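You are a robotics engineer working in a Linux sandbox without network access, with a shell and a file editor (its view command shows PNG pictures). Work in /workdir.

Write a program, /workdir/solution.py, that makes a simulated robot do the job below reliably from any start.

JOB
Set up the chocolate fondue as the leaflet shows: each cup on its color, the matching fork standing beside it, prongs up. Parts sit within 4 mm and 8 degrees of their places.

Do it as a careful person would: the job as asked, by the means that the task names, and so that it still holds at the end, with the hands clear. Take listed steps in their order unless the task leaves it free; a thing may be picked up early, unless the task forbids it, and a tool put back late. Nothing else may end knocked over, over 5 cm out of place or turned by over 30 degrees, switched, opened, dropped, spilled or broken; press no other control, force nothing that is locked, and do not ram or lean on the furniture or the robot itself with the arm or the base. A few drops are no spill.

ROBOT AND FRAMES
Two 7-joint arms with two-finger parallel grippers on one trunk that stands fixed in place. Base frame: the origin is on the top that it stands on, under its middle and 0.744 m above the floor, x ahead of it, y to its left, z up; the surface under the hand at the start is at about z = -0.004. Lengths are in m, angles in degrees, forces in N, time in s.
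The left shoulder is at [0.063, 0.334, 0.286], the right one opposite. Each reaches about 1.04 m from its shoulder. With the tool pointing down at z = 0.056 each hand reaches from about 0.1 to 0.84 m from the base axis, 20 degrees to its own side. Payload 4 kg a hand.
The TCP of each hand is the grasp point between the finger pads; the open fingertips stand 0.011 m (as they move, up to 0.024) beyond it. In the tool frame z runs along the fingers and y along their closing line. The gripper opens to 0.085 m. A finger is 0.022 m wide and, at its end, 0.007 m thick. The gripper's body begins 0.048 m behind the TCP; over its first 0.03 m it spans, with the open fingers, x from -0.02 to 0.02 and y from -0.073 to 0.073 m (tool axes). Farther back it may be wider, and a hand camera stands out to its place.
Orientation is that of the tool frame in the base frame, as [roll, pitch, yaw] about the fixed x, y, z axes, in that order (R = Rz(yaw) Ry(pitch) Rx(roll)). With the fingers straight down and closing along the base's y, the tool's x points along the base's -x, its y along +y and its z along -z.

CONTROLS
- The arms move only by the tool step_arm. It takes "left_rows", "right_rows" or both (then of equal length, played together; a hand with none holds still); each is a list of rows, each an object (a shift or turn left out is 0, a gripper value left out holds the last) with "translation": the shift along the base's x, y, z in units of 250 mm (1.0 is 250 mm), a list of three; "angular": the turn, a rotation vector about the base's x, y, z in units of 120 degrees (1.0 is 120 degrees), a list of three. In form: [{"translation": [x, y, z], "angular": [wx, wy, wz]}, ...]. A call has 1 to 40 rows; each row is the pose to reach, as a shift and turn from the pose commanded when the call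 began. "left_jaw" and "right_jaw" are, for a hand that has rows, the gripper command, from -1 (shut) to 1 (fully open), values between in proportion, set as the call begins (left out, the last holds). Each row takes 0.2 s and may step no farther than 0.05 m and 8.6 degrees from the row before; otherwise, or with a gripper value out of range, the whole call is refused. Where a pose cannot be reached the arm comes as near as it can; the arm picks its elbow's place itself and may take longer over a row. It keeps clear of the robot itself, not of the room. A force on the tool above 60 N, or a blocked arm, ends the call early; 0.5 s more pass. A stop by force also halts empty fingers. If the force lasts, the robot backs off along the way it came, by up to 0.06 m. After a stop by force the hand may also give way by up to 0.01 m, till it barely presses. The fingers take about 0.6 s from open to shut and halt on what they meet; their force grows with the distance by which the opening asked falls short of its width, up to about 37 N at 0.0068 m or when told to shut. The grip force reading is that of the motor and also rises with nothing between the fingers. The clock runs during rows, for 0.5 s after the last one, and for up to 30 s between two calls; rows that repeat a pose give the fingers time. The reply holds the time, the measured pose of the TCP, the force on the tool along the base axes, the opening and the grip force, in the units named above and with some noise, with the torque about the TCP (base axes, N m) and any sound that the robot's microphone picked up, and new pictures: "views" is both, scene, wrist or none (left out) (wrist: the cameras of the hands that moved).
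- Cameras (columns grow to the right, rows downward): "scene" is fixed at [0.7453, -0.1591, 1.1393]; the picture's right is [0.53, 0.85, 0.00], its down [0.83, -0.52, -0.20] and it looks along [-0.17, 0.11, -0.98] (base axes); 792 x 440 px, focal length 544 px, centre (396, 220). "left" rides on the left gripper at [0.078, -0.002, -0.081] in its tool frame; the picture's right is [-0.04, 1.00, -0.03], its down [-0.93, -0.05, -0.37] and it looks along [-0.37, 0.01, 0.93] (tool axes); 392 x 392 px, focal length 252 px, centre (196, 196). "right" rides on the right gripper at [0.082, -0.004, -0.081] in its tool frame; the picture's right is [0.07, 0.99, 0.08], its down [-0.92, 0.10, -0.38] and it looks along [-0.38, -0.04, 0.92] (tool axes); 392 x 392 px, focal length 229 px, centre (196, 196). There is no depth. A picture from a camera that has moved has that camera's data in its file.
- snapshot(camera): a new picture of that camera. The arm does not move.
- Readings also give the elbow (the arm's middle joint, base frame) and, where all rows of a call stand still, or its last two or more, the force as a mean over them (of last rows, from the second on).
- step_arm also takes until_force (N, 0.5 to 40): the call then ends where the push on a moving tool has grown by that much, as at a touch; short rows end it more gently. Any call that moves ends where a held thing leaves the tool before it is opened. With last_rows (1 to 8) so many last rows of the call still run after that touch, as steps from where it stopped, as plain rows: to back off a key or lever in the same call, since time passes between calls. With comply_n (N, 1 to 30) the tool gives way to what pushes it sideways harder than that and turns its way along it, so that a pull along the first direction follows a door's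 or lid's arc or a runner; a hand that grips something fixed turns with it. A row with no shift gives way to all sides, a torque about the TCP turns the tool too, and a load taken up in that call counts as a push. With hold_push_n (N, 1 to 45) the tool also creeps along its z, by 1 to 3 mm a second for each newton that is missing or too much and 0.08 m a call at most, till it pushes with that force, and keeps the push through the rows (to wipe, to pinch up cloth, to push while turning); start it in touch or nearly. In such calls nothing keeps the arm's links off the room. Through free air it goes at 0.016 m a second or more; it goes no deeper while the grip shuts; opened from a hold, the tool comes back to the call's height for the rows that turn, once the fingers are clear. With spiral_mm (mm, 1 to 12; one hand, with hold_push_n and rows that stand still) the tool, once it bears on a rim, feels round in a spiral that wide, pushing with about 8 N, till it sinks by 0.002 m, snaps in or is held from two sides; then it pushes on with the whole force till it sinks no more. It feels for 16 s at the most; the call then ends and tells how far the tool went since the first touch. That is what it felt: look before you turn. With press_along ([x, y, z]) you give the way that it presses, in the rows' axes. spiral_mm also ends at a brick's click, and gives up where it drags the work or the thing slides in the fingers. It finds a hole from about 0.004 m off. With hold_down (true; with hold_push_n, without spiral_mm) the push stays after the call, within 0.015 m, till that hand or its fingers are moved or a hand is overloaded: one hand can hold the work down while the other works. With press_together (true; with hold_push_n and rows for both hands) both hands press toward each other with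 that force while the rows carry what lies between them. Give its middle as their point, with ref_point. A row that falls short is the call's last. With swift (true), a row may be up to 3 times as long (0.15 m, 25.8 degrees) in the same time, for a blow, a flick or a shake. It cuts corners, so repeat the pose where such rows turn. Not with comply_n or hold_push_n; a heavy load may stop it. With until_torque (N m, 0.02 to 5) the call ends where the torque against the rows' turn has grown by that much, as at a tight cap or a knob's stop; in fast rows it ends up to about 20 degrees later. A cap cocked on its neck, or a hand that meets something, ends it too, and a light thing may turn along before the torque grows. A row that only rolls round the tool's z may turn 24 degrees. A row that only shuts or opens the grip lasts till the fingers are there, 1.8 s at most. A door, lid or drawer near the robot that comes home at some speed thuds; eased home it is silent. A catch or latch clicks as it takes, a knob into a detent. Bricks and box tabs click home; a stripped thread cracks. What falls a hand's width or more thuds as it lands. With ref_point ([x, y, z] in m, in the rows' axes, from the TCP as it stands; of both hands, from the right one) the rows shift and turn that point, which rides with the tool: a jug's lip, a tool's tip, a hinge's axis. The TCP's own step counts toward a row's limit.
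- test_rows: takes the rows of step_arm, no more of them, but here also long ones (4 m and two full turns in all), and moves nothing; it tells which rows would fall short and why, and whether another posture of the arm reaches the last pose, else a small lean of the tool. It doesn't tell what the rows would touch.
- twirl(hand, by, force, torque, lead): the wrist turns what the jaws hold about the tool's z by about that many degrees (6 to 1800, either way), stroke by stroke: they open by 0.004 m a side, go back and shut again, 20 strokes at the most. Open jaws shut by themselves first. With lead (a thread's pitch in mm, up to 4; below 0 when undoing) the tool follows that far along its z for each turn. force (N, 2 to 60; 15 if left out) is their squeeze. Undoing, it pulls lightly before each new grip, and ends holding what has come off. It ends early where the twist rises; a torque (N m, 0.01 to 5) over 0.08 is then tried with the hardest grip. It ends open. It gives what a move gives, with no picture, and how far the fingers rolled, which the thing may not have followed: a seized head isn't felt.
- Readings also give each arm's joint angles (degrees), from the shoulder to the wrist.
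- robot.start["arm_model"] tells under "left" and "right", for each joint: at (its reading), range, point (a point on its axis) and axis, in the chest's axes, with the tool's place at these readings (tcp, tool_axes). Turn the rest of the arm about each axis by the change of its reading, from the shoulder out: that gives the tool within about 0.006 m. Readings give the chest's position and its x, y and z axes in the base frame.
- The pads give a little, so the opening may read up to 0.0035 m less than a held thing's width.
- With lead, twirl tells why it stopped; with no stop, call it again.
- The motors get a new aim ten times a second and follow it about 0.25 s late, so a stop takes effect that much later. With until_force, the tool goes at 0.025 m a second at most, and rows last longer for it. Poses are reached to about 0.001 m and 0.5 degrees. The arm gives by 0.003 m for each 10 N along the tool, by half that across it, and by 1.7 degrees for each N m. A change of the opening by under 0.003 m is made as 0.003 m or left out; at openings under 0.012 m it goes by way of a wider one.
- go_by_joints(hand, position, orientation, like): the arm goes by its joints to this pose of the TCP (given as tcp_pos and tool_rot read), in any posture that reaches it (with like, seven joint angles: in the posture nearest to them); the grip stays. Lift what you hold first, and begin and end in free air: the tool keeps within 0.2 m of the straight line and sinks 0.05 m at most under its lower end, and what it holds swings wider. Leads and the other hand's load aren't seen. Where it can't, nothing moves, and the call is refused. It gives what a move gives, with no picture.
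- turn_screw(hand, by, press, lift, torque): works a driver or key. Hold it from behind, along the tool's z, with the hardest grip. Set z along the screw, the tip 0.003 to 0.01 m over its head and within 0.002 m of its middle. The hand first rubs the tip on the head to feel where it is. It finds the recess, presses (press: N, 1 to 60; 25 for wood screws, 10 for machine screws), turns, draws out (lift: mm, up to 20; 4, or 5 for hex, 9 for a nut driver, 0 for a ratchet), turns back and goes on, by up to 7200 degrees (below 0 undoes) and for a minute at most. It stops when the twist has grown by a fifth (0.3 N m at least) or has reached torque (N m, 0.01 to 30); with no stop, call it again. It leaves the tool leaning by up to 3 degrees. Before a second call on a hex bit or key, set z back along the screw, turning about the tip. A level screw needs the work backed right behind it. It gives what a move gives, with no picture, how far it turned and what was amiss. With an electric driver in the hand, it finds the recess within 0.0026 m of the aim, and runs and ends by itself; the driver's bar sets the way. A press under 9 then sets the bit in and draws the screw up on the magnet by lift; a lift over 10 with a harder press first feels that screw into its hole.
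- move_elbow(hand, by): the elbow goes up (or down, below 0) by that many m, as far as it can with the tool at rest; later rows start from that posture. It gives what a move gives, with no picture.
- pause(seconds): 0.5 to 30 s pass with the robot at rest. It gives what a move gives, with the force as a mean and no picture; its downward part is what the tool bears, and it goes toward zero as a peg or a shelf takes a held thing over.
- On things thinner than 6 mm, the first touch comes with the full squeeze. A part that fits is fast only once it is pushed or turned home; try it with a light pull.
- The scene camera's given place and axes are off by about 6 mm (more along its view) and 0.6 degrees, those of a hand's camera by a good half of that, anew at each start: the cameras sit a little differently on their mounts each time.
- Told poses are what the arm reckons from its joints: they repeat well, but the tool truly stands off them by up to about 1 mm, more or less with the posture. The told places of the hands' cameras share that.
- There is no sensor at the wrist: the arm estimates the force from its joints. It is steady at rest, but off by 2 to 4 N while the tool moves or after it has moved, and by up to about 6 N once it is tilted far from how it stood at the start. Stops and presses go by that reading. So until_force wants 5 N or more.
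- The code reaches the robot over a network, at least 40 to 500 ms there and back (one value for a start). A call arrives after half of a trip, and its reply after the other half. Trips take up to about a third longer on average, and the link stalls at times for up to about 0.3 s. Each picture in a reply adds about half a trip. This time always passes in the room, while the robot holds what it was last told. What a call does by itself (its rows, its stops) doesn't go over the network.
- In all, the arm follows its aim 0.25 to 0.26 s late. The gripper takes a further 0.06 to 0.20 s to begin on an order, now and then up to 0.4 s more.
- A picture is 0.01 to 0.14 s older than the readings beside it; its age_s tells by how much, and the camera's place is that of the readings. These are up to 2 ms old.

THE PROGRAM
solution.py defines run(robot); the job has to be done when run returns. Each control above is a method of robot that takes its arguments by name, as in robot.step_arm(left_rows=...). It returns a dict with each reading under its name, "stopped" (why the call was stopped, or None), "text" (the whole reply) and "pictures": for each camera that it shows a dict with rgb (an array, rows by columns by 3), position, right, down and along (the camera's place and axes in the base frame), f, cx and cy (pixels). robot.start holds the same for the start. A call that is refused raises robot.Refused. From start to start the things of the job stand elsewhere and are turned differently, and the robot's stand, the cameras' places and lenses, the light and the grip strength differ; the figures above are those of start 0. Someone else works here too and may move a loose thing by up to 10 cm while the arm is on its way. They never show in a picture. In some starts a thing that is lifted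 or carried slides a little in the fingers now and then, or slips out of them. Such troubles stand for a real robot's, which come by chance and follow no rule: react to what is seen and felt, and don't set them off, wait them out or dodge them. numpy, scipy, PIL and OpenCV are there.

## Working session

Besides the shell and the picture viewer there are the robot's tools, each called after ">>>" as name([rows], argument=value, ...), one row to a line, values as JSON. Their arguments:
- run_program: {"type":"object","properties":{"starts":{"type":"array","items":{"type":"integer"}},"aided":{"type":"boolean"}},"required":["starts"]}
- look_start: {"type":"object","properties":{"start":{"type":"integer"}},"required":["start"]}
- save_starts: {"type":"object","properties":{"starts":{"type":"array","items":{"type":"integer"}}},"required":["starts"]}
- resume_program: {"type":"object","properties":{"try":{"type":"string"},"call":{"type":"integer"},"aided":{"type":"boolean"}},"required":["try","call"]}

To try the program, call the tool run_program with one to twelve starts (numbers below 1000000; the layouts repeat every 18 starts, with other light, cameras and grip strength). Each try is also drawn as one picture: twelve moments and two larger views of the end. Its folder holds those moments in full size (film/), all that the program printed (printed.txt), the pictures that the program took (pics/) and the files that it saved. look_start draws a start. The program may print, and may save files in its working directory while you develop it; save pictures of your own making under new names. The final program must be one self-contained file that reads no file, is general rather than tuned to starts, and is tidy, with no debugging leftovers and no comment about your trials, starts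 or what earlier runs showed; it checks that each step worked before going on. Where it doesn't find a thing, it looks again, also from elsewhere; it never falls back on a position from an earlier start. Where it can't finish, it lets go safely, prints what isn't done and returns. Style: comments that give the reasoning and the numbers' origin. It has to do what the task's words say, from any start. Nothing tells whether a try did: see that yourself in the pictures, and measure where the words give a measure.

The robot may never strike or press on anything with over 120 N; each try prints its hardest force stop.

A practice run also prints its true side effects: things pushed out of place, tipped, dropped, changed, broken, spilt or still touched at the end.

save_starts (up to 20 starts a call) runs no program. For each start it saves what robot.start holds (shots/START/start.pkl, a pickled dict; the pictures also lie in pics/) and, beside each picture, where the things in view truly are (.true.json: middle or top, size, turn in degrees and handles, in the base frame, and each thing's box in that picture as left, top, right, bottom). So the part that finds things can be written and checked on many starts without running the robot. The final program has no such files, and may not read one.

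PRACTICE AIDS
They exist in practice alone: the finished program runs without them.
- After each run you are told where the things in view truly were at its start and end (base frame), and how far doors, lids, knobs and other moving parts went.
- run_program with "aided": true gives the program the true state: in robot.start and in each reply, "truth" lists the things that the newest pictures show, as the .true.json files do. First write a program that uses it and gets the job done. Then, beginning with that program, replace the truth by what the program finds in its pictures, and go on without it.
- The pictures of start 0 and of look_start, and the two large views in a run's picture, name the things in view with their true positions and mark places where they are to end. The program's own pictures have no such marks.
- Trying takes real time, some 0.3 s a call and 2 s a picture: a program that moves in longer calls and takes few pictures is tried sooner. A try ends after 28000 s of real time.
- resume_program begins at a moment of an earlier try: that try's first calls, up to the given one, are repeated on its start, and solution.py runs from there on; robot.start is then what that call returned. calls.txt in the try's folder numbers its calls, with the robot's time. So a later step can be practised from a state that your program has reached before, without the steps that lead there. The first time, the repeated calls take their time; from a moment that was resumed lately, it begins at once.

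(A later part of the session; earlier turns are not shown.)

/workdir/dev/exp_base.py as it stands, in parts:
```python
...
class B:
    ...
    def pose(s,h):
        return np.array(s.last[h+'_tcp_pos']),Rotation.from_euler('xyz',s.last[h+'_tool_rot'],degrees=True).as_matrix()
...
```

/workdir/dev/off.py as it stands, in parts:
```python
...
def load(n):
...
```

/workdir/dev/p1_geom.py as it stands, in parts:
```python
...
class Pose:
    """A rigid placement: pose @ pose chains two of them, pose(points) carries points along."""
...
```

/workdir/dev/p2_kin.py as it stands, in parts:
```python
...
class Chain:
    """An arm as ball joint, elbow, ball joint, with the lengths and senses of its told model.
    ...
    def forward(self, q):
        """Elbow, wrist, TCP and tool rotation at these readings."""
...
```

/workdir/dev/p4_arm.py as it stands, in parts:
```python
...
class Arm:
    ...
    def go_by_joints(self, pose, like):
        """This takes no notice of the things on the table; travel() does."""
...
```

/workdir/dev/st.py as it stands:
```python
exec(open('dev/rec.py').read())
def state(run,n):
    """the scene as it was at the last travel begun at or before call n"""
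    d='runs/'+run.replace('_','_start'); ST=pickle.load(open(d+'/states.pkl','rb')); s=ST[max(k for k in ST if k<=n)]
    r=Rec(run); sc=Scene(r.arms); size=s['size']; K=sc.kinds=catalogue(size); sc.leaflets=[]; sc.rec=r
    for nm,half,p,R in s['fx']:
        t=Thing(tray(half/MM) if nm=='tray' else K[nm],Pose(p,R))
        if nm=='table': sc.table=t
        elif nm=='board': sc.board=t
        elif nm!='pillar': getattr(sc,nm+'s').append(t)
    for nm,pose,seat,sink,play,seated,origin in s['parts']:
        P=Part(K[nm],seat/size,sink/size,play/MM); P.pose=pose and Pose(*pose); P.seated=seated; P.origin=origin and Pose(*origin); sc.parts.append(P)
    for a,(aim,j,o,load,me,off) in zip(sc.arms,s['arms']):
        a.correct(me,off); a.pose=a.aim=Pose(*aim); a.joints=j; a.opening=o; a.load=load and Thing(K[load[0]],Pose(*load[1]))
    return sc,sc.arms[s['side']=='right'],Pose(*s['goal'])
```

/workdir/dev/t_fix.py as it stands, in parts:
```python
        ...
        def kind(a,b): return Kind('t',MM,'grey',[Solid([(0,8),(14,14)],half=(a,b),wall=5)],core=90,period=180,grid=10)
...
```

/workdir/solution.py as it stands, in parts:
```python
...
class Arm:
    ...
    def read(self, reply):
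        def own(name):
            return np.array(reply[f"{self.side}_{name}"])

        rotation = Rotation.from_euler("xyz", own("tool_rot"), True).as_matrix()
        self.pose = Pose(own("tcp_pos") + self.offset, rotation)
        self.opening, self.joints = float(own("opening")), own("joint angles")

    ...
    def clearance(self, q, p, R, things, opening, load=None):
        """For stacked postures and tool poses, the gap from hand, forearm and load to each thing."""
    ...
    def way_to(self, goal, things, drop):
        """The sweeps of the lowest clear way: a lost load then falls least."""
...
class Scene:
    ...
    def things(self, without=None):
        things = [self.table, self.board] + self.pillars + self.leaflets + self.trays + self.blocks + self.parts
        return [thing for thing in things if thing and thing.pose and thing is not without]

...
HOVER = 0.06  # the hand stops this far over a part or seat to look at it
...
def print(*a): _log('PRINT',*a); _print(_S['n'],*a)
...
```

```bash
cd /workdir && cp solution.py dev/sol016.py && python3 - <<'E'
import pickle,numpy as np
R=pickle.load(open('runs/016_start48/rec.pkl','rb'))
print(R[421][1]); print(R[422][1]); print(R[422][2])
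R=pickle.load(open('runs/016_start49/rec.pkl','rb'))
print(R[451][1]); print(R[452][1]); print(R[452][2])
E
sed -n 418,425p runs/016_start48/calls.txt; ls runs; cat > /tmp/a.py <<'E'
exec(open('dev/st.py').read())
np.set_printoptions(suppress=True,linewidth=200,precision=3)
for run,n in (('016_48',420),('016_49',449)):
    sc,arm,goal=state(run,n)
    th=sc.things()
    legs=arm.way_to(goal,th,HOVER)
    for leg in legs:
        g=arm.clearance(*leg,th,arm.opening,arm.load)
        names=[t.kind.name for t in th]+['nb']
        print(leg[0][0].round(),leg[0][-1].round(),leg[1][-1],[(names[k],round(g[:,k].min(),3)) for k in np.argsort(g.min(0))[:4]])
        print('   tool axis',leg[2][-1][:,2],'load axis',leg[2][-1]@arm.load.pose.axis)
    print([ (t.kind.name,t.pose.p) for t in sc.leaflets+[sc.board]])
E
OMP_NUM_THREADS=1 python3 /tmp/a.py
```

```text
{'hand': 'right', 'position': [0.553048175749972, -0.3013607151953744, 0.24842915556731868], 'orientation': [-173.97701162001732, 43.65226598252314, -167.4215667477031], 'like': [22.050726912737233, 8.153987322888458, 21.769611696447903, 128.53529240549935, 87.69995453734428, -4.54984011251595, 98.95492488955301]}
{'hand': 'right', 'position': [0.5394595665549611, -0.13645919928724606, 0.23534035382190502], 'orientation': [139.8787949308758, 21.94269395843104, 142.32631230848432], 'like': [27.725815507381327, 12.910031333795231, 12.327338503822668, 126.59723576237761, 71.53316374335863, -11.477386056867559, 57.99662407217939]}
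it found no way there; nothing moved
{'hand': 'right', 'position': [0.47734758297200475, -0.11435820710540791, 0.21530254164371493], 'orientation': [-144.48512866391297, -2.124708826012873, -32.892942988474964], 'like': [17.85141111969437, 14.00804180280138, 6.380828757185496, 122.25796702458243, -59.2999538800305, 28.832611076513643, 5.3880839124344035]}
{'hand': 'right', 'position': [0.36880580429885496, 0.06917267323174581, 0.2540930439252974], 'orientation': [-173.3075337378054, -47.92559814132398, 28.661873784404793], 'like': [72.33960471527189, 11.327260597675812, 9.741717694911861, 128.0718242888469, -76.56092262647205, -17.639219567093896, 51.12425058662252]}
it found no way there; nothing moved
418 831.4 s step_arm
419 832.6 s step_arm
420 833.7 s step_arm
421 837.5 s go_by_joints
422 840.4 s go_by_joints
423 840.6 s snapshot
424 841.8 s step_arm
425 845.3 s step_arm
002_start0
003_start0
005_start0
006_start0
007_start0
008_start0
009_start0
010_start0
011_start91
012_start91
012_start92
013_start100
013_start101
013_start102
013_start106
013_start107
013_start94
013_start96
014_start0
014_start5
015_start37
015_start38
015_start39
015_start40
015_start42
015_start43
016_start44
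016_start45
016_start46
016_start47
016_start48
016_start49
[ 25.  41.  35. 130.  51. -34. 132.] [ 22.   8.  22. 129.  88.  -5.  99.] [ 0.552 -0.302  0.249] [('table', np.float64(0.034)), ('red fork', np.float64(0.035)), ('tray', np.float64(0.036)), ('orange fork', np.float64(0.078))]
   tool axis [ 0.693  0.047 -0.72 ] load axis [-0.973 -0.157 -0.17 ]
[ 22.   8.  22. 129.  88.  -5.  99.] [ 39.  22.  -6. 123.  40. -25. -22.] [0.415 0.139 0.25 ] [('orange fork', np.float64(0.026)), ('pot', np.float64(0.034)), ('blue fork', np.float64(0.042)), ('rest', np.float64(0.086))]
   tool axis [ 0.355  0.76  -0.544] load axis [-0.031 -0.006  0.999]
[ 39.  22.  -6. 123.  40. -25. -22.] [ 42.  39.  -0. 125.  31. -42. -10.] [0.417 0.142 0.139] [('green cup', np.float64(0.023)), ('pot', np.float64(0.034)), ('board', np.float64(0.043)), ('blue fork', np.float64(0.043))]
   tool axis [ 0.322  0.764 -0.559] load axis [ 0. -0.  1.]
[('leaflet', array([ 0.36, -0.1 ,  0.  ])), ('leaflet', array([0.36, 0.1 , 0.  ])), ('board', array([0.506, 0.015, 0.02 ]))]
[-39.  46.  -1. 123. -54.  50. -14.] [-37.  17.   3. 116. -42.  75. -40.] [ 0.386 -0.338  0.255] [('tray', np.float64(0.025)), ('red fork', np.float64(0.027)), ('table', np.float64(0.034)), ('board', np.float64(0.046))]
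   tool axis [ 0.17   0.686 -0.708] load axis [-0.214 -0.977  0.001]
[-37.  17.   3. 116. -42.  75. -40.] [ 72.  11.  10. 128. -77. -18.  51.] [0.369 0.069 0.254] [('pot', np.float64(0.023)), ('blue fork', np.float64(0.035)), ('orange fork', np.float64(0.042)), ('rest', np.float64(0.073))]
   tool axis [ 0.591  0.456 -0.666] load axis [-0.002 -0.095  0.995]
[ 72.  11.  10. 128. -77. -18.  51.] [ 67.  30.  -0. 131. -55. -31.  23.] [0.37  0.07  0.137] [('green cup', np.float64(0.024)), ('board', np.float64(0.043)), ('blue fork', np.float64(0.048)), ('leaflet', np.float64(0.054))]
   tool axis [ 0.608  0.36  -0.707] load axis [ 0. -0.  1.]
[('leaflet', array([ 0.269, -0.049, -0.007])), ('board', array([ 0.486, -0.049,  0.014]))]
```

```bash
cd /workdir && cat > solution.py <<'E'
import numpy as np
def run(robot):
    s=robot.start
    np.set_printoptions(suppress=True,precision=3)
    if s['right_tcp_pos'][1]<-0.2:
        k={'hand': 'right', 'position': [0.5394595665549611, -0.13645919928724606, 0.23534035382190502], 'orientation': [139.8787949308758, 21.94269395843104, 142.32631230848432], 'like': [27.725815507381327, 12.910031333795231, 12.327338503822668, 126.59723576237761, 71.53316374335863, -11.477386056867559, 57.99662407217939]}
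    else:
        k={'hand': 'right', 'position': [0.36880580429885496, 0.06917267323174581, 0.2540930439252974], 'orientation': [-173.3075337378054, -47.92559814132398, 28.661873784404793], 'like': [72.33960471527189, 11.327260597675812, 9.741717694911861, 128.0718242888469, -76.56092262647205, -17.639219567093896, 51.12425058662252]}
    back=dict(hand='right',position=list(s['right_tcp_pos']),orientation=list(s['right_tool_rot']),like=list(s['right_joint angles']))
    t=s['clock']
    for d in ([0,0,0],[0,0,0.003],[0,0,.01],[0,0,.02],[0,0,.04],[0,0,.08],[0,0,-.01],[0.02,0,0],[-.02,0,0],[0,.02,0],[0,-.02,0]):
        kk=dict(k,position=(np.array(k['position'])+d).tolist())
        try:
            r=robot.go_by_joints(**kk); print(d,'OK',np.round(r['right_joint angles']),round(r['clock']-t,1),r['stopped'])
        except robot.Refused as e:
            print(d,'REF',e); continue
        try:
            r=robot.go_by_joints(**back); t=r['clock']
        except robot.Refused as e: print('back refused',e)
E
```

```text
(no output)
```

>>> resume_program(try="016_start48", call=421)

```text
start 48: the program ran to its end; ended at 839 s after 11 calls; force stops 0; side effects: fd fork green is still touched; picture: runs/017_start48/film.png
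truly, at the start (base frame, m): fondue board middle [0.506, 0.016, 0.009], turned 97.0 degrees; candle holder middle [0.632, 0.199, 0.005], turned 154.0 degrees; tea light middle [0.516, 0.339, 0.009], turned -156.0 degrees; stand post middle [0.526, 0.389, 0.041], turned 74.0 degrees; stand post middle [0.487, 0.381, 0.041], turned 126.0 degrees; stand post middle [0.518, 0.428, 0.041], turned 74.0 degrees; stand post middle [0.465, 0.443, 0.041], turned 100.0 degrees; pot rest middle [0.397, 0.38, 0.012], turned -78.0 degrees; fondue pot middle [0.415, 0.257, 0.031], turned 127.0 degrees; red dipping cup middle [0.613, 0.359, 0.018], turned -132.0 degrees; red fondue fork middle [0.548, -0.341, 0.007], turned -79.0 degrees; orange dipping cup middle [0.69, -0.291, 0.019], turned 162.0 degrees; orange fondue fork middle [0.512, -0.214, 0.007], turned 95.0 degrees; yellow dipping cup middle [0.592, 0.432, 0.018], turned 10.0 degrees; yellow fondue fork middle [0.563, -0.422, 0.007], turned -79.0 degrees; green dipping cup middle [0.735, -0.374, 0.019], turned -106.0 degrees
truly, at the end (base frame, m): fondue board middle [0.506, 0.016, 0.009], turned 97.0 degrees; candle holder middle [0.506, 0.015, 0.022], turned 176.0 degrees; tea light middle [0.507, 0.015, 0.031], turned 61.0 degrees; stand post middle [0.468, -0.034, 0.045], turned 66.0 degrees; stand post middle [0.545, 0.065, 0.045], turned 88.0 degrees; stand post middle [0.556, -0.023, 0.045], turned 22.0 degrees; stand post middle [0.457, 0.054, 0.045], turned 47.0 degrees; pot rest middle [0.507, 0.016, 0.08], turned -83.0 degrees; fondue pot middle [0.531, 0.019, 0.106], turned 98.0 degrees; red dipping cup middle [0.458, -0.099, 0.032], turned -140.0 degrees; red fondue fork middle [0.548, -0.341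, 0.007], turned -79.0 degrees; orange dipping cup middle [0.52, -0.091, 0.032], turned -176.0 degrees; orange fondue fork middle [0.526, -0.138, 0.094], turned -142.0 degrees; yellow dipping cup middle [0.581, -0.083, 0.032], turned -12.0 degrees; yellow fondue fork middle [0.563, -0.422, 0.007], turned -79.0 degrees; green dipping cup middle [0.432, 0.115, 0.032], turned -38.0 degrees
[0, 0, 0] REF it found no way there; nothing moved
[0, 0, 0.003] REF it found no way there; nothing moved
[0, 0, 0.01] REF it found no way there; nothing moved
[0, 0, 0.02] REF it found no way there; nothing moved
[0, 0, 0.04] REF it found no way there; nothing moved
[0, 0, 0.08] REF it found no way there; nothing moved
[0, 0, -0.01] REF it found no way there; nothing moved
[0.02, 0, 0] REF it found no way there; nothing moved
[-0.02, 0, 0] REF it found no way there; nothing moved
[0, 0.02, 0] REF it found no way there; nothing moved
[0, -0.02, 0] REF it found no way there; nothing moved
```

```bash
cd /workdir && cat dev/p[0-9a-z]_*.py > solution.py && cat >> solution.py <<'E'
def run(robot):
    s=robot.start
    np.set_printoptions(suppress=True,precision=3)
    import pickle
    print(s.keys())
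    chest = Pose(s["chest position"], np.array(s["chest axes"]).T)
    ch=Chain(s["arm_model"]['right'], chest)
    q0=np.array(s['right_joint angles']); q1=np.array([27.725815507381327, 12.910031333795231, 12.327338503822668, 126.59723576237761, 71.53316374335863, -11.477386056867559, 57.99662407217939])
    err=np.array(s['right_tcp_pos'])-ch.forward(q0)[2]
    back=dict(hand='right',position=list(s['right_tcp_pos']),orientation=list(s['right_tool_rot']),like=list(s['right_joint angles']))
    t=[s['clock']]
    def go(tag,q,like=True,dz=0):
        _,_,p,R=ch.forward(q)
        kk=dict(hand='right',position=(p+err+dz*Z).tolist(),orientation=Rotation.from_matrix(R).as_euler('xyz',True).tolist())
        if like: kk['like']=q.tolist()
        try:
            r=robot.go_by_joints(**kk); print(tag,q.round(),p+err,'OK',np.round(r['right_joint angles']),round(r['clock']-t[0],1),r['stopped'])
        except robot.Refused as e:
            print(tag,q.round(),p+err,'REF',e); return
        try:
            r=robot.go_by_joints(**back); t[0]=r['clock']
        except robot.Refused as e: print('back refused',e)
    for f in (0.2,0.5,0.7,0.85,1.2,1.5,2):
        go(f,q0+f*(q1-q0))
    q=q0.copy(); q[6]=q1[6]; go('roll only',q)
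    q=q1.copy(); q[6]=q0[6]; go('no roll',q)
    go('high',q1,dz=.15)
    go('nolike',q1,False,dz=0.04)
E
```

```text
(no output)
```

>>> resume_program(try="016_start48", call=421)

```text
start 48: the program ran to its end; ended at 855 s after 15 calls; force stops 0; side effects: fd fork green is still touched; picture: runs/018_start48/film.png
truly, at the start (base frame, m): fondue board middle [0.506, 0.016, 0.009], turned 97.0 degrees; candle holder middle [0.632, 0.199, 0.005], turned 154.0 degrees; tea light middle [0.516, 0.339, 0.009], turned -156.0 degrees; stand post middle [0.526, 0.389, 0.041], turned 74.0 degrees; stand post middle [0.487, 0.381, 0.041], turned 126.0 degrees; stand post middle [0.518, 0.428, 0.041], turned 74.0 degrees; stand post middle [0.465, 0.443, 0.041], turned 100.0 degrees; pot rest middle [0.397, 0.38, 0.012], turned -78.0 degrees; fondue pot middle [0.415, 0.257, 0.031], turned 127.0 degrees; red dipping cup middle [0.613, 0.359, 0.018], turned -132.0 degrees; red fondue fork middle [0.548, -0.341, 0.007], turned -79.0 degrees; orange dipping cup middle [0.69, -0.291, 0.019], turned 162.0 degrees; orange fondue fork middle [0.512, -0.214, 0.007], turned 95.0 degrees; yellow dipping cup middle [0.592, 0.432, 0.018], turned 10.0 degrees; yellow fondue fork middle [0.563, -0.422, 0.007], turned -79.0 degrees; green dipping cup middle [0.735, -0.374, 0.019], turned -106.0 degrees
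truly, at the end (base frame, m): fondue board middle [0.506, 0.016, 0.009], turned 97.0 degrees; stand post middle [0.545, 0.065, 0.045], turned 88.0 degrees; stand post middle [0.556, -0.023, 0.045], turned 22.0 degrees; pot rest middle [0.507, 0.016, 0.08], turned -83.0 degrees; fondue pot middle [0.531, 0.019, 0.106], turned 98.0 degrees; red dipping cup middle [0.458, -0.099, 0.032], turned -140.0 degrees; red fondue fork middle [0.548, -0.341, 0.007], turned -79.0 degrees; orange dipping cup middle [0.52, -0.091, 0.032], turned -176.0 degrees; orange fondue fork middle [0.526, -0.138, 0.094], turned -142.0 degrees; yellow dipping cup middle [0.581, -0.083, 0.032], turned -12.0 degrees; yellow fondue fork middle [0.563, -0.422, 0.007], turned -79.0 degrees; green dipping cup middle [0.432, 0.115, 0.032], turned -38.0 degrees; green fondue fork middle [0.539, -0.305, 0.224], turned -81.0 degrees; blue dipping cup middle [0.493, 0.122, 0.032], turned -89.0 degrees; blue fondue fork middle [0.487, 0.169, 0.094], turned 67.0 degrees; purple dipping cup middle [0.554, 0.129, 0.032], turned 24.0 degrees
dict_keys(['stopped', 'text', 'clock', 'left_tcp_pos', 'left_tool_rot', 'left_contact_force', 'left_moment', 'left_opening', 'left_grip_force', 'left_joint angles', 'left_elbow', 'right_tcp_pos', 'right_tool_rot', 'right_contact_force', 'right_moment', 'right_opening', 'right_grip_force', 'right_joint angles', 'right_elbow', 'chest position', 'chest axes', 'pictures', 'arm_model'])
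0.2 [ 22.  10.  19. 128.  79.  -6.  96.] [ 0.554 -0.268  0.246] OK [ 20.  10.  17. 128.  81.  -6.  95.] 1.5 None
0.5 [ 24.  11.  17. 128.  76.  -8.  82.] [ 0.552 -0.218  0.242] OK [ 25.  11.  17. 127.  80.  -8.  78.] 2.1 None
0.7 [ 26.  12.  15. 127.  74. -10.  72.] [ 0.549 -0.185  0.24 ] OK [ 23.  12.  12. 127.  75.  -9.  72.] 2.6 None
0.85 [ 27.  12.  14. 127.  73. -10.  65.] [ 0.545 -0.16   0.239] REF it found no way there; nothing moved
1.2 [ 29.  14.  11. 126.  70. -13.  48.] [ 0.532 -0.104  0.237] REF it found no way there; nothing moved
1.5 [ 31.  15.   8. 126.  67. -15.  34.] [ 0.516 -0.056  0.237] REF it found no way there; nothing moved
2 [ 34.  17.   4. 124.  62. -18.  10.] [0.482 0.019 0.238] REF it found no way there; nothing moved
roll only [ 21.   9.  21. 129.  81.  -5.  58.] [ 0.553 -0.301  0.248] REF it found no way there; nothing moved
no roll [ 28.  13.  12. 127.  72. -11. 106.] [ 0.54  -0.136  0.238] OK [ 28.  13.  13. 126.  74. -12. 103.] 2.8 None
high [ 28.  13.  12. 127.  72. -11.  58.] [ 0.54  -0.136  0.238] REF it found no way there; nothing moved
nolike [ 28.  13.  12. 127.  72. -11.  58.] [ 0.54  -0.136  0.238] REF it found no way there; nothing moved
```

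```bash
cd /workdir && cat > /tmp/a.py <<'E'
import pickle,numpy as np,glob
from scipy.spatial.transform import Rotation as Ro
np.set_printoptions(suppress=True,linewidth=200,precision=3)
rows=[]
for d in sorted(glob.glob('runs/016*')):
    R=pickle.load(open(d+'/rec.pkl','rb')); last=R[0][2]
    for n,(name,k,rep) in enumerate(R):
        if name=='go_by_joints':
            h=k['hand']
            if last[h+'_grip_force']>8:
                A=Ro.from_euler('xyz',last[h+'_tool_rot'],True).as_matrix(); B=Ro.from_euler('xyz',k['orientation'],True).as_matrix()
                rows.append((np.degrees(np.arccos(min(1,A[2]@B[2]))),d[-2:],n,isinstance(rep,str),np.round(last[h+'_joint angles']),np.round(k['like']),last[h+'_tcp_pos'][2],round(k['position'][2],3)))
        if not isinstance(rep,str) and 'left_tcp_pos' in rep: last=rep
for r in sorted(rows,key=lambda r:-r[0])[:70]: print(round(r[0]),*r[1:])
E
python3 /tmp/a.py
```

```text
66 48 558 False [  45.   11.   57.  119.  -47.   31. -123.] [ 41.  17.  26. 122.  -4.  -2. -71.] 0.2639 0.238
61 46 412 False [ 17.  40.  -1.  84. -45.  68.  14.] [-16.  28.   1. 122. -69.  71. -30.] 0.2045 0.238
58 44 447 False [-24.  61.  -6.  80. -35.  90.  91.] [-31.  70. -21.  69. -34. 102. 140.] 0.1071 0.153
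56 48 360 False [-27.  16. -11. 134.  42. -24. -19.] [21. 33. -5. 97. 42. 25. 28.] 0.2241 0.181
56 49 451 False [-37.  17.   3. 116. -42.  75. -40.] [ 18.  14.   6. 122. -59.  29.   5.] 0.2549 0.215
55 46 411 False [ 50.  52.  -2.  45. -22.  66.  59.] [ 18.  40.   0.  84. -46.  69.  15.] 0.2382 0.204
55 48 559 False [ 40.  17.  25. 122.  -5.  -3. -70.] [ 38.  23.  -4. 126.  39. -35. -19.] 0.2378 0.264
54 48 600 False [ 12.  25.  16.  84. -33.  77.  -7.] [-18.  43. -27.  67. -35. 107. -60.] 0.283 0.359
54 44 475 False [-48.  34. -36. 108. -34.  80.  80.] [-64.  42. -56. 110. -40.  82. 127.] 0.278 0.357
54 44 385 False [ -5.  43.  -1.  70. -19.  94.  62.] [ 12.  54.   0.  51. -48.  90. 111.] 0.212 0.248
54 46 442 False [-16.  60.  -8.  83. -33.  91.  97.] [-22.  67. -21.  75. -33. 101. 142.] 0.1199 0.163
54 44 384 False [-20.  31.   1.  89.  10.  98.  13.] [ -4.  43.   0.  70. -20.  94.  63.] 0.2489 0.212
52 49 452 True [ 18.  14.   6. 122. -60.  29.   6.] [ 72.  11.  10. 128. -77. -18.  51.] 0.2151 0.254
51 48 361 False [20. 33. -5. 97. 42. 25. 28.] [69. 50. -1. 58. 42. 77. 77.] 0.1807 0.224
50 49 415 False [-20.  43.  -8.  87. -50.  82.  81.] [-32.  51. -24.  83. -58.  85. 129.] 0.2414 0.303
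50 45 469 False [ -4.  25.  -6. 122. -18.  34. -25.] [ 12.  36.   1. 112. -63.  67. -34.] 0.1045 0.187
49 46 462 False [-57.  50. -56. 125.  10.  38. 132.] [-64.  77. -61. 128. -18.  38. 128.] 0.0895 0.163
49 48 599 False [ 42.   6.  60. 103. -31.  47.  45.] [ 13.  25.  17.  84. -33.  77.  -8.] 0.3586 0.283
49 47 366 False [ 12.  38.   2.  64.   2.  90. -69.] [ 55.  54.  -1.  34.  46.  90. -90.] 0.2522 0.324
49 45 443 False [ 63.  56.   1.  22.  23.  82. -64.] [ 24.  37.   0.  70. -15.  83. -52.] 0.3186 0.235
48 49 389 False [ 23.  54. -14.  46. -18.  95. 127.] [-18.  55. -24.  69. -48. 103. 124.] 0.2234 0.315
48 46 461 False [-50.  20. -53. 124.  36.  38. 136.] [-57.  49. -57. 126.   9.  38. 132.] 0.1633 0.089
48 44 446 False [-17.  50.   9.  92. -36.  78.  41.] [-24.  60.  -6.  81. -35.  90.  91.] 0.0857 0.107
47 45 381 False [ 58.  40.  -2.  53.  26.  71. -63.] [ 28.  32.  -1.  80. -14.  80. -53.] 0.3191 0.229
47 46 375 False [ 64.  58.  -5.  21.  18.  85. 131.] [ 22.  52. -14.  53. -17.  81. 128.] 0.284 0.198
46 46 357 False [-10.  54. -17.  86. -13.  81.  90.] [-14.  55. -25.  87. -17.  84. 142.] 0.0964 0.134
46 47 406 False [ 63.  40.  -1.  54.  27.  72. -68.] [ 27.  29.  -1.  84. -11.  81. -53.] 0.3193 0.231
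46 45 402 False [ 29.  58.  -2.  37. -15.  87. -70.] [ -5.  60.  -0.  44. -60.  93. -71.] 0.1837 0.271
46 49 388 False [ 62.  53.  -4.  24.   9.  88. 130.] [ 23.  54. -14.  46. -19.  95. 127.] 0.3147 0.224
46 47 407 False [ 27.  29.  -1.  85. -10.  80. -53.] [ -9.  19.   1. 116. -51.  89. -37.] 0.231 0.319
46 48 403 False [ 27.  55. -11.  37.   7.  95. -69.] [-14.  52. -26.  47. -23. 109. -63.] 0.2145 0.309
46 46 376 False [ 22.  52. -17.  52. -15.  81. 127.] [-22.  46. -24.  85. -53.  77. 125.] 0.1985 0.284
46 48 382 False [ -5.  63. -16.  62. -18.  91.  85.] [-13.  68. -22.  58. -28.  96. 131.] 0.0986 0.136
46 46 441 False [-10.  52.   4.  91. -33.  81.  51.] [-16.  59.  -9.  83. -33.  91.  97.] 0.0931 0.12
46 45 423 False [57. 63. -0. 52. 53. 73. 17.] [55. 67. -0. 51. 64. 79. 63.] 0.1374 0.151
45 47 389 False [61. 66. -1. 54. 52. 73. 11.] [59. 67. -0. 55. 62. 82. 58.] 0.0909 0.135
45 44 349 False [-18.  53. -17.  89. -13.  79.  93.] [-24.  56. -24.  82. -18.  87. 141.] 0.0958 0.137
45 48 402 False [ 66.  58.   2.  26.  36.  84. -75.] [ 26.  55. -13.  36.   8.  96. -69.] 0.3093 0.215
45 47 365 False [-31.  21.   1.  94. -39.  90. -51.] [ 11.  37.  -0.  65.   3.  90. -70.] 0.325 0.252
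45 45 361 False [  9.  61.   8.  63. -66.  72.  72.] [  4.  71.   0.  49. -71.  83. 119.] 0.1285 0.163
45 44 474 False [-32.  26. -17. 107. -28.  79.  32.] [-48.  33. -37. 109. -34.  80.  80.] 0.2413 0.278
44 45 401 False [ 62.  56.  -0.  30.  25.  81. -68.] [ 29.  58.  -1.  37. -16.  87. -69.] 0.2704 0.184
44 49 366 False [  2.  45.  -1.  85.  -8.  89. -10.] [-11.  43. -10.  94. -22.  73.  37.] 0.1467 0.126
44 45 468 False [-18.  14. -12. 130.  25.   1. -14.] [ -3.  25.  -6. 122. -18.  34. -24.] 0.1869 0.104
44 45 444 False [ 24.  37.   0.  70. -15.  84. -52.] [-15.  19.   1. 116. -56.  85. -40.] 0.2364 0.319
44 45 382 False [ 27.  32.  -2.  80. -14.  80. -53.] [ -2.  25.   1. 106. -54.  88. -43.] 0.2294 0.319
44 48 580 False [ -3.  36.  14. 114. -81.  52.   9.] [-10.  41.   0. 113. -88.  60. -30.] 0.1448 0.179
44 48 422 True [ 21.   9.  21. 129.  81.  -5. 106.] [ 28.  13.  12. 127.  72. -11.  58.] 0.2485 0.235
43 49 330 False [-15.  38.   1.  82.   2. 105.   3.] [ 13.  34.  -1.  89.  22.  87. -36.] 0.2418 0.211
42 48 488 True [ 24.   9.  23. 129.  77.  -4. 109.] [ 27.  13.  12. 127.  71. -11.  61.] 0.2487 0.235
42 47 428 False [ 70.  54.   0.  66.  31.  86. -19.] [ 69.  55.   0.  63.  19. 103.  24.] 0.1406 0.161
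42 44 348 False [-12.  49.  -9.  97.  -8.  72.  43.] [-18.  52. -16.  89. -13.  80.  93.] 0.0687 0.095
41 48 381 False [  3.  58.  -9.  68. -10.  87.  38.] [ -4.  63. -15.  63. -20.  92.  86.] 0.0798 0.099
41 47 331 False [-47.  12. -63. 125.  42.  30. -49.] [-27.  19. -42. 128.  -1.  44. -39.] 0.222 0.143
41 45 422 False [ 59.  59.   1.  54.  40.  66. -30.] [57. 63.  0. 52. 52. 73. 16.] 0.1366 0.137
41 47 309 False [  9.  50.  -2.  67. -44.  85.  75.] [  6.  56.   1.  64. -64.  80. 118.] 0.2066 0.223
40 46 356 False [ -6.  53. -10.  87. -10.  78.  41.] [-10.  53. -17.  87. -14.  81.  91.] 0.0705 0.097
40 49 367 False [-12.  44. -11.  94. -22.  73.  37.] [-24.  42. -20. 103. -36.  57.  84.] 0.1258 0.134
40 47 308 False [ 12.  44.  -2.  71. -24.  89.  30.] [  9.  50.  -0.  67. -45.  85.  76.] 0.2034 0.206
40 44 328 False [ 37.  42.   1.  77.  36.  84. -73.] [  64.   47.   -1.   70.   51.   80. -116.] 0.2204 0.237
39 46 335 False [-16.  36.   2.  81.   0. 103.   2.] [ 13.  39.   1.  78.  18.  94. -37.] 0.2472 0.22
39 49 414 False [ -9.  33.   7.  92. -42.  77.  34.] [-20.  42.  -8.  87. -50.  81.  81.] 0.2205 0.241
39 48 579 False [  2.  31.  24. 114. -73.  42.  47.] [ -3.  36.  13. 113. -81.  51.   9.] 0.146 0.145
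39 47 388 False [ 64.  66.   0.  52.  41.  65. -34.] [61. 67.  0. 53. 51. 73. 11.] 0.0645 0.091
39 44 326 False [-20.  32.   0.  90.  10.  97.  12.] [  8.  37.  -0.  83.  24.  91. -31.] 0.2366 0.22
39 44 327 False [  8.  37.   0.  83.  23.  91. -30.] [ 36.  42.  -1.  77.  37.  85. -73.] 0.2205 0.221
38 46 337 False [ 41.  42.   2.  75.  34.  84. -73.] [  69.   44.   -1.   72.   53.   75. -114.] 0.2219 0.247
38 47 426 False [  72.   52.    0.   71.   55.   54. -103.] [ 71.  53.  -0.  68.  43.  71. -60.] 0.1616 0.144
37 44 422 False [ 21.  31. -14.  74.  24.  92.  90.] [70. 40. -1. 61. 49. 93. 71.] 0.2832 0.346
37 46 355 False [-1. 51. -1. 88. -7. 74. -9.] [ -6.  52.  -9.  88. -10.  78.  42.] 0.0555 0.071
```

```bash
cd /workdir && cat dev/p[0-9a-z]_*.py > solution.py && cat >> solution.py <<'E'
def run(robot):
    s=robot.start
    np.set_printoptions(suppress=True,precision=3)
    chest = Pose(s["chest position"], np.array(s["chest axes"]).T)
    ch=Chain(s["arm_model"]['right'], chest)
    q0=np.array(s['right_joint angles']); q1=np.array([27.725815507381327, 12.910031333795231, 12.327338503822668, 126.59723576237761, 71.53316374335863, -11.477386056867559, 57.99662407217939])
    err=np.array(s['right_tcp_pos'])-ch.forward(q0)[2]
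    t=[s['clock']]
    def go(tag,q,like=True,dz=0):
        _,_,p,R=ch.forward(q)
        kk=dict(hand='right',position=(p+err+dz*Z).tolist(),orientation=Rotation.from_matrix(R).as_euler('xyz',True).tolist())
        if like: kk['like']=q.tolist()
        try:
            r=robot.go_by_joints(**kk); print(tag,q.round(),p+err,'OK',np.round(r['right_joint angles']),round(r['clock']-t[0],1),r['stopped']); t[0]=r['clock']
        except robot.Refused as e:
            print(tag,q.round(),p+err,'REF',e); return
    def Q(**k):
        q=q0.copy()
        for a,b in k.items(): q[int(a[1])-1]=b
        return q
    go('a',Q(q7=150)); go('back',q0)
    go('c1',Q(q7=80)); go('c2',Q(q7=58)); go('c3',Q(q7=30)); go('back',q0)
    go('b1',Q(q6=20)); go('b2',Q(q6=20,q7=58)); go('back',q0)
    go('d1',Q(q6=-30)); go('d2',Q(q6=-30,q7=58)); go('back',q0)
    go('e1',q0+(q1-q0)*.5); go('e2',q1); go('back',q0)
E
```

```text
(no output)
```

>>> resume_program(try="016_start48", call=421)

```text
start 48: the program ran to its end; ended at 866 s after 15 calls; force stops 0; side effects: fd fork green is still touched; picture: runs/019_start48/film.png
truly, at the start (base frame, m): fondue board middle [0.506, 0.016, 0.009], turned 97.0 degrees; candle holder middle [0.632, 0.199, 0.005], turned 154.0 degrees; tea light middle [0.516, 0.339, 0.009], turned -156.0 degrees; stand post middle [0.526, 0.389, 0.041], turned 74.0 degrees; stand post middle [0.487, 0.381, 0.041], turned 126.0 degrees; stand post middle [0.518, 0.428, 0.041], turned 74.0 degrees; stand post middle [0.465, 0.443, 0.041], turned 100.0 degrees; pot rest middle [0.397, 0.38, 0.012], turned -78.0 degrees; fondue pot middle [0.415, 0.257, 0.031], turned 127.0 degrees; red dipping cup middle [0.613, 0.359,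 0.018], turned -132.0 degrees; red fondue fork middle [0.548, -0.341, 0.007], turned -79.0 degrees; orange dipping cup middle [0.69, -0.291, 0.019], turned 162.0 degrees; orange fondue fork middle [0.512, -0.214, 0.007], turned 95.0 degrees; yellow dipping cup middle [0.592, 0.432, 0.018], turned 10.0 degrees; yellow fondue fork middle [0.563, -0.422, 0.007], turned -79.0 degrees; green dipping cup middle [0.735, -0.374, 0.019], turned -106.0 degrees
truly, at the end (base frame, m): fondue board middle [0.506, 0.016, 0.009], turned 97.0 degrees; stand post middle [0.545, 0.065, 0.045], turned 88.0 degrees; stand post middle [0.556, -0.023, 0.045], turned 22.0 degrees; pot rest middle [0.507, 0.016, 0.08], turned -83.0 degrees; fondue pot middle [0.531, 0.019, 0.106], turned 98.0 degrees; red dipping cup middle [0.458, -0.099, 0.032], turned -140.0 degrees; red fondue fork middle [0.548, -0.341, 0.007], turned -79.0 degrees; orange dipping cup middle [0.52, -0.091, 0.032], turned -176.0 degrees; orange fondue fork middle [0.526, -0.138, 0.094], turned -142.0 degrees; yellow dipping cup middle [0.581, -0.083, 0.032], turned -12.0 degrees; yellow fondue fork middle [0.563, -0.422, 0.007], turned -79.0 degrees; green dipping cup middle [0.432, 0.115, 0.032], turned -38.0 degrees; green fondue fork middle [0.526, -0.119, 0.223], turned -110.0 degrees; blue dipping cup middle [0.493, 0.122, 0.032], turned -89.0 degrees; blue fondue fork middle [0.487, 0.169, 0.094], turned 67.0 degrees; purple dipping cup middle [0.554, 0.129, 0.032], turned 24.0 degrees
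a [ 21.   9.  21. 129.  81.  -5. 150.] [ 0.553 -0.301  0.248] OK [ 21.   9.  21. 128.  86.  -5. 145.] 2.9 None
back [ 21.   9.  21. 129.  81.  -5. 106.] [ 0.553 -0.301  0.248] OK [ 20.   9.  19. 129.  79.  -4. 108.] 3.1 None
c1 [ 21.   9.  21. 129.  81.  -5.  80.] [ 0.553 -0.301  0.248] OK [ 19.   9.  19. 129.  78.  -4.  83.] 2.2 None
c2 [ 21.   9.  21. 129.  81.  -5.  58.] [ 0.553 -0.301  0.248] OK [ 19.   9.  19. 129.  80.  -5.  59.] 1.9 None
c3 [ 21.   9.  21. 129.  81.  -5.  30.] [ 0.553 -0.301  0.248] OK [ 18.   9.  17. 129.  78.  -4.  33.] 2.3 None
back [ 21.   9.  21. 129.  81.  -5. 106.] [ 0.553 -0.301  0.248] REF it found no way there; nothing moved
b1 [ 21.   9.  21. 129.  81.  20. 106.] [ 0.526 -0.432  0.254] REF it found no way there; nothing moved
b2 [ 21.   9.  21. 129.  81.  20.  58.] [ 0.526 -0.432  0.254] OK [ 19.   9.  19. 129.  81.  21.  57.] 2.7 None
back [ 21.   9.  21. 129.  81.  -5. 106.] [ 0.553 -0.301  0.248] OK [ 20.   9.  19. 128.  85.  -4. 102.] 3.1 None
d1 [ 21.   9.  21. 129.  81. -30. 106.] [ 0.539 -0.172  0.285] OK [ 17.   9.  16. 129.  81. -29. 106.] 2.1 None
d2 [ 21.   9.  21. 129.  81. -30.  58.] [ 0.539 -0.172  0.285] OK [ 20.   9.  19. 128.  81. -30.  58.] 3.4 None
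back [ 21.   9.  21. 129.  81.  -5. 106.] [ 0.553 -0.301  0.248] REF it found no way there; nothing moved
e1 [ 24.  11.  17. 128.  76.  -8.  82.] [ 0.552 -0.218  0.242] OK [ 26.  11.  19. 127.  80.  -8.  79.] 2.2 None
e2 [ 28.  13.  12. 127.  72. -11.  58.] [ 0.54  -0.136  0.238] OK [ 26.  13.  11. 126.  73. -11.  57.] 2.0 None
back [ 21.   9.  21. 129.  81.  -5. 106.] [ 0.553 -0.301  0.248] REF it found no way there; nothing moved
```

```bash
cd /workdir && grep -h "find leaflet" runs/016*/log.txt; cat dev/ed.py; cat dev/rec.py; cat dev/t_leaf.py; cat dev/odd.py; cat dev/t_dry.py; cat dev/replay.py
```

```text
  65   116   find leaflet [0.68, 0.56, 0.48] [0.199 0.05  0.129]
  67   122   find leaflet [0.69, 0.5, 0.48] [0.201 0.029 0.129]
  65   147   find leaflet [0.74, 0.45, 0.38] [ 0.203 -0.061  0.128]
  66   140   find leaflet [0.84, 0.55, 0.53] [ 0.183 -0.01   0.127]
  67   125   find leaflet [0.91, 0.58, 0.55] [ 0.246 -0.046  0.131]
  66   129   find leaflet [0.68, 0.48, 0.43] [ 0.194 -0.033  0.126]
def sub(f,a,b,c=1):
    import glob
    f=glob.glob(f'/workdir/dev/{f}*')[0] if '/' not in f else f
    s=open(f).read(); assert a in s,(f,a); open(f,'w').write(s.replace(a,b,c))
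def between(f,a,b,new):
    import glob
    f=glob.glob(f'/workdir/dev/{f}*')[0]; s=open(f).read(); i=s.index(a); j=s.index(b,i) if b else len(s)
    open(f,'w').write(s[:i]+new+s[j:])
exec(open('dev/off.py').read())
import os
class Rec:
    """views of a recorded try; cal() calibrates on the survey pictures"""
    def __init__(s,d):
        s.d=d=d if '/' in d else 'runs/'+d.replace('_','_start'); s.R=pickle.load(open(d+'/rec.pkl','rb'))
        s.arms=[Arm(NS(start=s.R[0][2]),x) for x in('left','right')]
        s.shots=[n for n,r in enumerate(s.R) if r[0]=='snapshot']
        s.files=dict(zip(s.shots,sorted(glob.glob(d+'/pics/*.png'),key=lambda f:int(f.split('/')[-1].split('_')[0]))[3:]))
        s.first=min([n for n,r in enumerate(s.R) if any(k.endswith('_jaw') and v<.99 for k,v in r[1].items())]+[9999])
    def view(s,n):
        name,k,rep=s.R[n]; c=k['camera']; a=s.arms[c=='right']; a.read(next(r[2] for r in s.R[n::-1] if c+'_tool_rot' in r[2]))
        rgb=cv2.imread(s.files[n])[...,::-1]
        v=View(dict(rep['pictures'][c],rgb=rgb),a); v.raw=rgb; v.n=n; v.truth=rep.get('truth'); v.tool=a.pose; v.opening=a.opening; return v
    def survey_views(s): return [s.view(n) for n in s.shots if n<s.first]
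    def cal(s):
        f=s.d+'/cal.pkl'
        if not os.path.exists(f):
            V=s.survey_views(); size=.965*MM
            b,col,m=locate_board(V,Scene.AREA,dict.fromkeys(COLOURS,.012),size)[:3]; b,size,sh=calibrate(s.arms,V,b.shifted(18*MM*Z),size)
            pickle.dump((b.p,b.R,size,col,[(a.mount_error,a.offset) for a in s.arms]),open(f,'wb'))
        p,R,s.size,s.colours,e=pickle.load(open(f,'rb')); s.board=Pose(p,R); s.K=catalogue(s.size); s.table=p[2]-24*s.size
        for a,x in zip(s.arms,e): a.correct(*x)
        return s
def draw(v,things=(),z=2):
    im=cv2.resize(v.raw[...,::-1],None,fx=z,fy=z,interpolation=cv2.INTER_CUBIC); im=(255*(im/255.)**.7).astype('u1')
    for k,p in things:
        if (p(k.middle)-v.pose.p)@v.pose.axis<.03: continue
        for pts,look in k.features+k.pointer:
            on,n=outline(pts,p,v); uv=v.project(p(on))
            for u,f in zip(uv,sample(v.free,uv)):
                if np.abs(u).max()<2000: cv2.circle(im,tuple(((u+.5)*z-.5).round().astype(int).tolist()),1,(255,255,0) if f else (0,0,255),-1)
    cv2.putText(im,str(getattr(v,'n','')),(2,14),0,.5,(0,255,255),1)
    return im
def crop(v,k,p,size=300,pad=25,look=None):
    """outline points coloured by the weight they get"""
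    uv=v.project(p(k.solids[0].points)); c=(uv.min(0)+uv.max(0))/2; h=min((uv.max(0)-uv.min(0)).max()/2+pad,200); z=size/2/h
    M=np.array([[z,0,size/2-z*c[0]],[0,z,size/2-z*c[1]]]); im=cv2.warpAffine(np.ascontiguousarray(v.raw[...,::-1]),M,(size,size),flags=cv2.INTER_CUBIC); im=(255*(im/255.)**.7).astype('u1')
    e=Edges(k.features,p,v,v.free,3); o,w=e.nearest(np.full(len(e.points),.2))
    for u,ww in zip(e.pixels@M[:,:2].T+M[:,2],w): cv2.circle(im,tuple(u.round().astype(int).tolist()),2,(0,int(255*ww),int(255*(1-ww))),-1)
    cv2.putText(im,f"{v.arm.side[0]}{getattr(v,'n','')} {w.mean() if len(w) else 0:.2f}",(2,14),0,.5,(0,255,255),1)
    return im
def scenefile(n):
    size,fx,parts=pickle.load(open(f'dev/scene{n}.pkl','rb')); K=catalogue(size)
    return [(K[nm],Pose(*p)) for nm,p,*_ in parts if p]
__name__='x'; exec(open('/workdir/dev/t_fix.py').read())
_b=View.border
def border(self,look,i,o):
    if look!='pale': return _b(self,look,i,o)
    a,b=sample(self.rgb,i)+1,sample(self.rgb,o)+1
    warm=lambda c:(c[...,0]-c[...,2])/c.max(-1)
    return ramp(warm(b)-warm(a),.03,.12)*sample(self.tint('grey'),i)/255
View.border=border
for n in ['014_0','014_5',91,92,94,96,100,101,102,106,107]:
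    V,size,table=data(n); K=catalogue(size); tb=[Thing(K['table'],Pose(table*Z))]; out=[]
    for look,grid in(('grey',15),('pale',15),('pale',10)):
        k=K['leaflet']; k.features=[(k.features[0][0],look)]; k.grid=grid*MM; k.period=70; t=time.time()
        F=find(k,Pose(table*Z,turn(Z,-35)),V,[(.15,-.3),(.42,.3)],tb,4)
        out.append(f"{look}{grid} {F[0][0]:.2f} {F[0][1].p[:2].round(3)} {heading(F[0][1].R[:,0]):.0f} /{F[1][0]:.2f} {time.time()-t:.0f}s")
    print(n,' | '.join(out))
"""anomalies in the logs of a run"""
import sys,re,glob,pickle,numpy as np
for d in sorted(glob.glob(f'runs/{sys.argv[1]}_start*')):
    if sys.argv[2:] and d.split('start')[1] not in sys.argv[2:]: continue
    print('==',d); cur=''; out=[]; feels=0; pf=''
    for l in open(d+'/log.txt'):
        w=l.split()
        if 'TAKE' in l or 'ALIGN' in l:
            if feels>2: out.append(f'{cur} feels{feels}')
            cur=w[0]+' '+re.sub(r' (left|right).*','',' '.join(w[3:])); feels=0
        if 'feel left' in l: feels+=1
        if len(w)>3 and w[2]=='fit':
            pf=w[3]
            if pf in('take','inspect') and float(w[4])<.45: out.append(f'{w[0]} {pf} share {w[4]}')
        m=re.search(r'err\[(.*?)\] tilt (\d+)/(\d+)',l)
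        if m:
            e=np.array(m[1].split(),float)
            if np.linalg.norm(e)>2.5 or abs(int(m[2])-int(m[3]))>3: out.append(f"{w[0]} {pf} {' '.join(w[2:4]) if 'grip' not in l else cur} {e} {m[2]}/{m[3]}")
        if re.search('PRINT|HEARD|STOPPED|REFUSED|False|Traceback|SLOW|SEARCHED|ROLL',l): out.append(re.sub(' +',' ',l.strip())[:110])
    print(' | '.join(out[:40]))
"""kinematic dry run of the whole job on recorded scenes; args: run_start[:seed of a board shove]"""
exec(open('dev/st.py').read()); _n=__name__; __name__='x'; exec(open('dev/t_plan.py').read().split('\n',1)[1])
def ik(a,pose):
    q=a.joints.copy()
    for _ in range(12):
        _,w,t,R=a.chain.forward(q+np.eye(8,7,-1)); m=np.hstack([w,t,t+.1*R[...,0]]); s=m[1:]-m[0]
        e=np.hstack([pose.p-a.chain.hand*pose.axis,pose.p,pose.p+.1*pose.R[:,0]])-m[0]; e*=min(1,.03/(norm(e)+1e-9))
        q=q+np.linalg.solve(s@s.T+1e-7*np.eye(7),s@e)
    return q
def play(a,rows,opening=None,**k):
    for r in rows[::4]+rows[-1:]: a.joints=ik(a,r)
    over=np.maximum(a.joints-a.chain.high,a.chain.low-a.joints)-a.chain.MARGINS
    if over.max()>0: OUT.append(f'LIMIT j{over.argmax()+1}')
    a.pose=a.aim=rows[-1]
    if opening is not None: a.opening=opening or getattr(a,'w',.002)
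def gbj(a,pose,like): a.pose=a.aim=pose; a.joints=like; N[0]+=1; N[1]=max(N[1],pose.p[2]*bool(a.load))
Arm.play=play; Arm.go_by_joints=gbj; Arm.picture=lambda a:None
_feel=Arm.feel; Arm.feel=lambda a,p:(_feel(a,p.shifted(4*MM*Z*bool(a.load))),4*MM*bool(a.load))[1]
Scene.refit=lambda s,p,*a:(p.pose,1); Scene.sight_board=lambda s,v:s.board.pose; Transfer.check_grip=lambda *a:0; Transfer.holding=lambda s:True
_take=Transfer.take
def take(s): s.arm.w=s.grasp.width; OUT.append(s.arm.side[0]+'%.0f'%angle_between((s.part.pose@s.grasp.tool).axis,-Z)); _take(s); s.arm.w=.002
Transfer.take=take
_plan=plan
def plan(*a):
    P=_plan(*a)
    if sys._getframe(1).f_code.co_name=='move_part': OUT.append('%.0f'%P.cost if P else 'inf')
    return P
def getscene(n):
    if n.startswith('01') and n[:3]>='015':
        sc=state(n,Rec(n).first+1)[0]
    else: sc=loadscene(n)
    for a in sc.arms: gbj(a,a.home,a.posture(a.home))
    return sc
N=[0,0]; OUT=[]
if _n=='__main__':
  for arg in sys.argv[1:]:
    n,*seed=arg.split(':'); sc=getscene(n); t=time.time(); line=[]
    forks=[p for _,p in open_steps(sc)[-6:]]
    for part in sc.parts[:-6]+forks:
        if seed and part is forks[0]:
            r=np.random.default_rng(int(seed[0])); d=Pose(turn(Z,r.uniform(0,360))@X*.08)@spun(Pose(),r.uniform(-15,15),sc.board.pose.p)
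            for th in [sc.board]+sc.parts[:-6]: th.pose=d@th.pose
        OUT.clear(); N[1]=0
        try:
            for _ in range(3):
                if not part.seated: move_part(sc,part)
        except Trouble as e: OUT.append('TROUBLE '+str(e))
        if not part.seated: OUT.append('FAIL'); part.origin=part.pose; part.pose=sc.board.pose@part.seat; part.seated=True
        if part.sort=='fork' or len(OUT)>2 or float(OUT[0])>6: line.append(part.kind.name[:3]+part.sort[0]+' '+' '.join(OUT)+' h%.0f'%(N[1]*100))
    for f in forks:
        OUT.clear()
        try:
            align_prongs(sc,f)
        except Trouble as e: OUT.append('TROUBLE '+str(e))
        if OUT: line.append('al '+f.kind.name[:3]+' '+' '.join(OUT))
    print(arg,sc.board.pose.p[:2].round(2),round(heading(sc.board.pose.R[:,0])),'%.0fs'%(time.time()-t),'|'.join(line),flush=True)
import sys,pickle,glob,cv2
d='runs/'+sys.argv[1].replace('_','_start'); R=pickle.load(open(d+'/rec.pkl','rb'))
files=iter(sorted(glob.glob(d+'/pics/*.png'),key=lambda f:int(f.split('/')[-1].split('_')[0]))[3:])
class Robot:
    start=R[0][2]; n=0
    class Refused(Exception): pass
    def __getattr__(s,name):
        def f(**k):
            Robot.n+=1; nm,kk,rep=R[Robot.n]; assert nm==name,(Robot.n,nm,name)
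            if isinstance(rep,str): raise s.Refused(rep)
            for c,p in rep['pictures'].items(): p['rgb']=cv2.imread(next(files))[...,::-1]
            return rep
        return f
G={}; exec(open(d+'/solution.py').read()+'\n'+open('/tmp/hook.py').read(),G); G['_S']['replay']=1; G['run'](Robot()); pickle.dump(G['_ST'],open(d+'/states.pkl','wb'))
```

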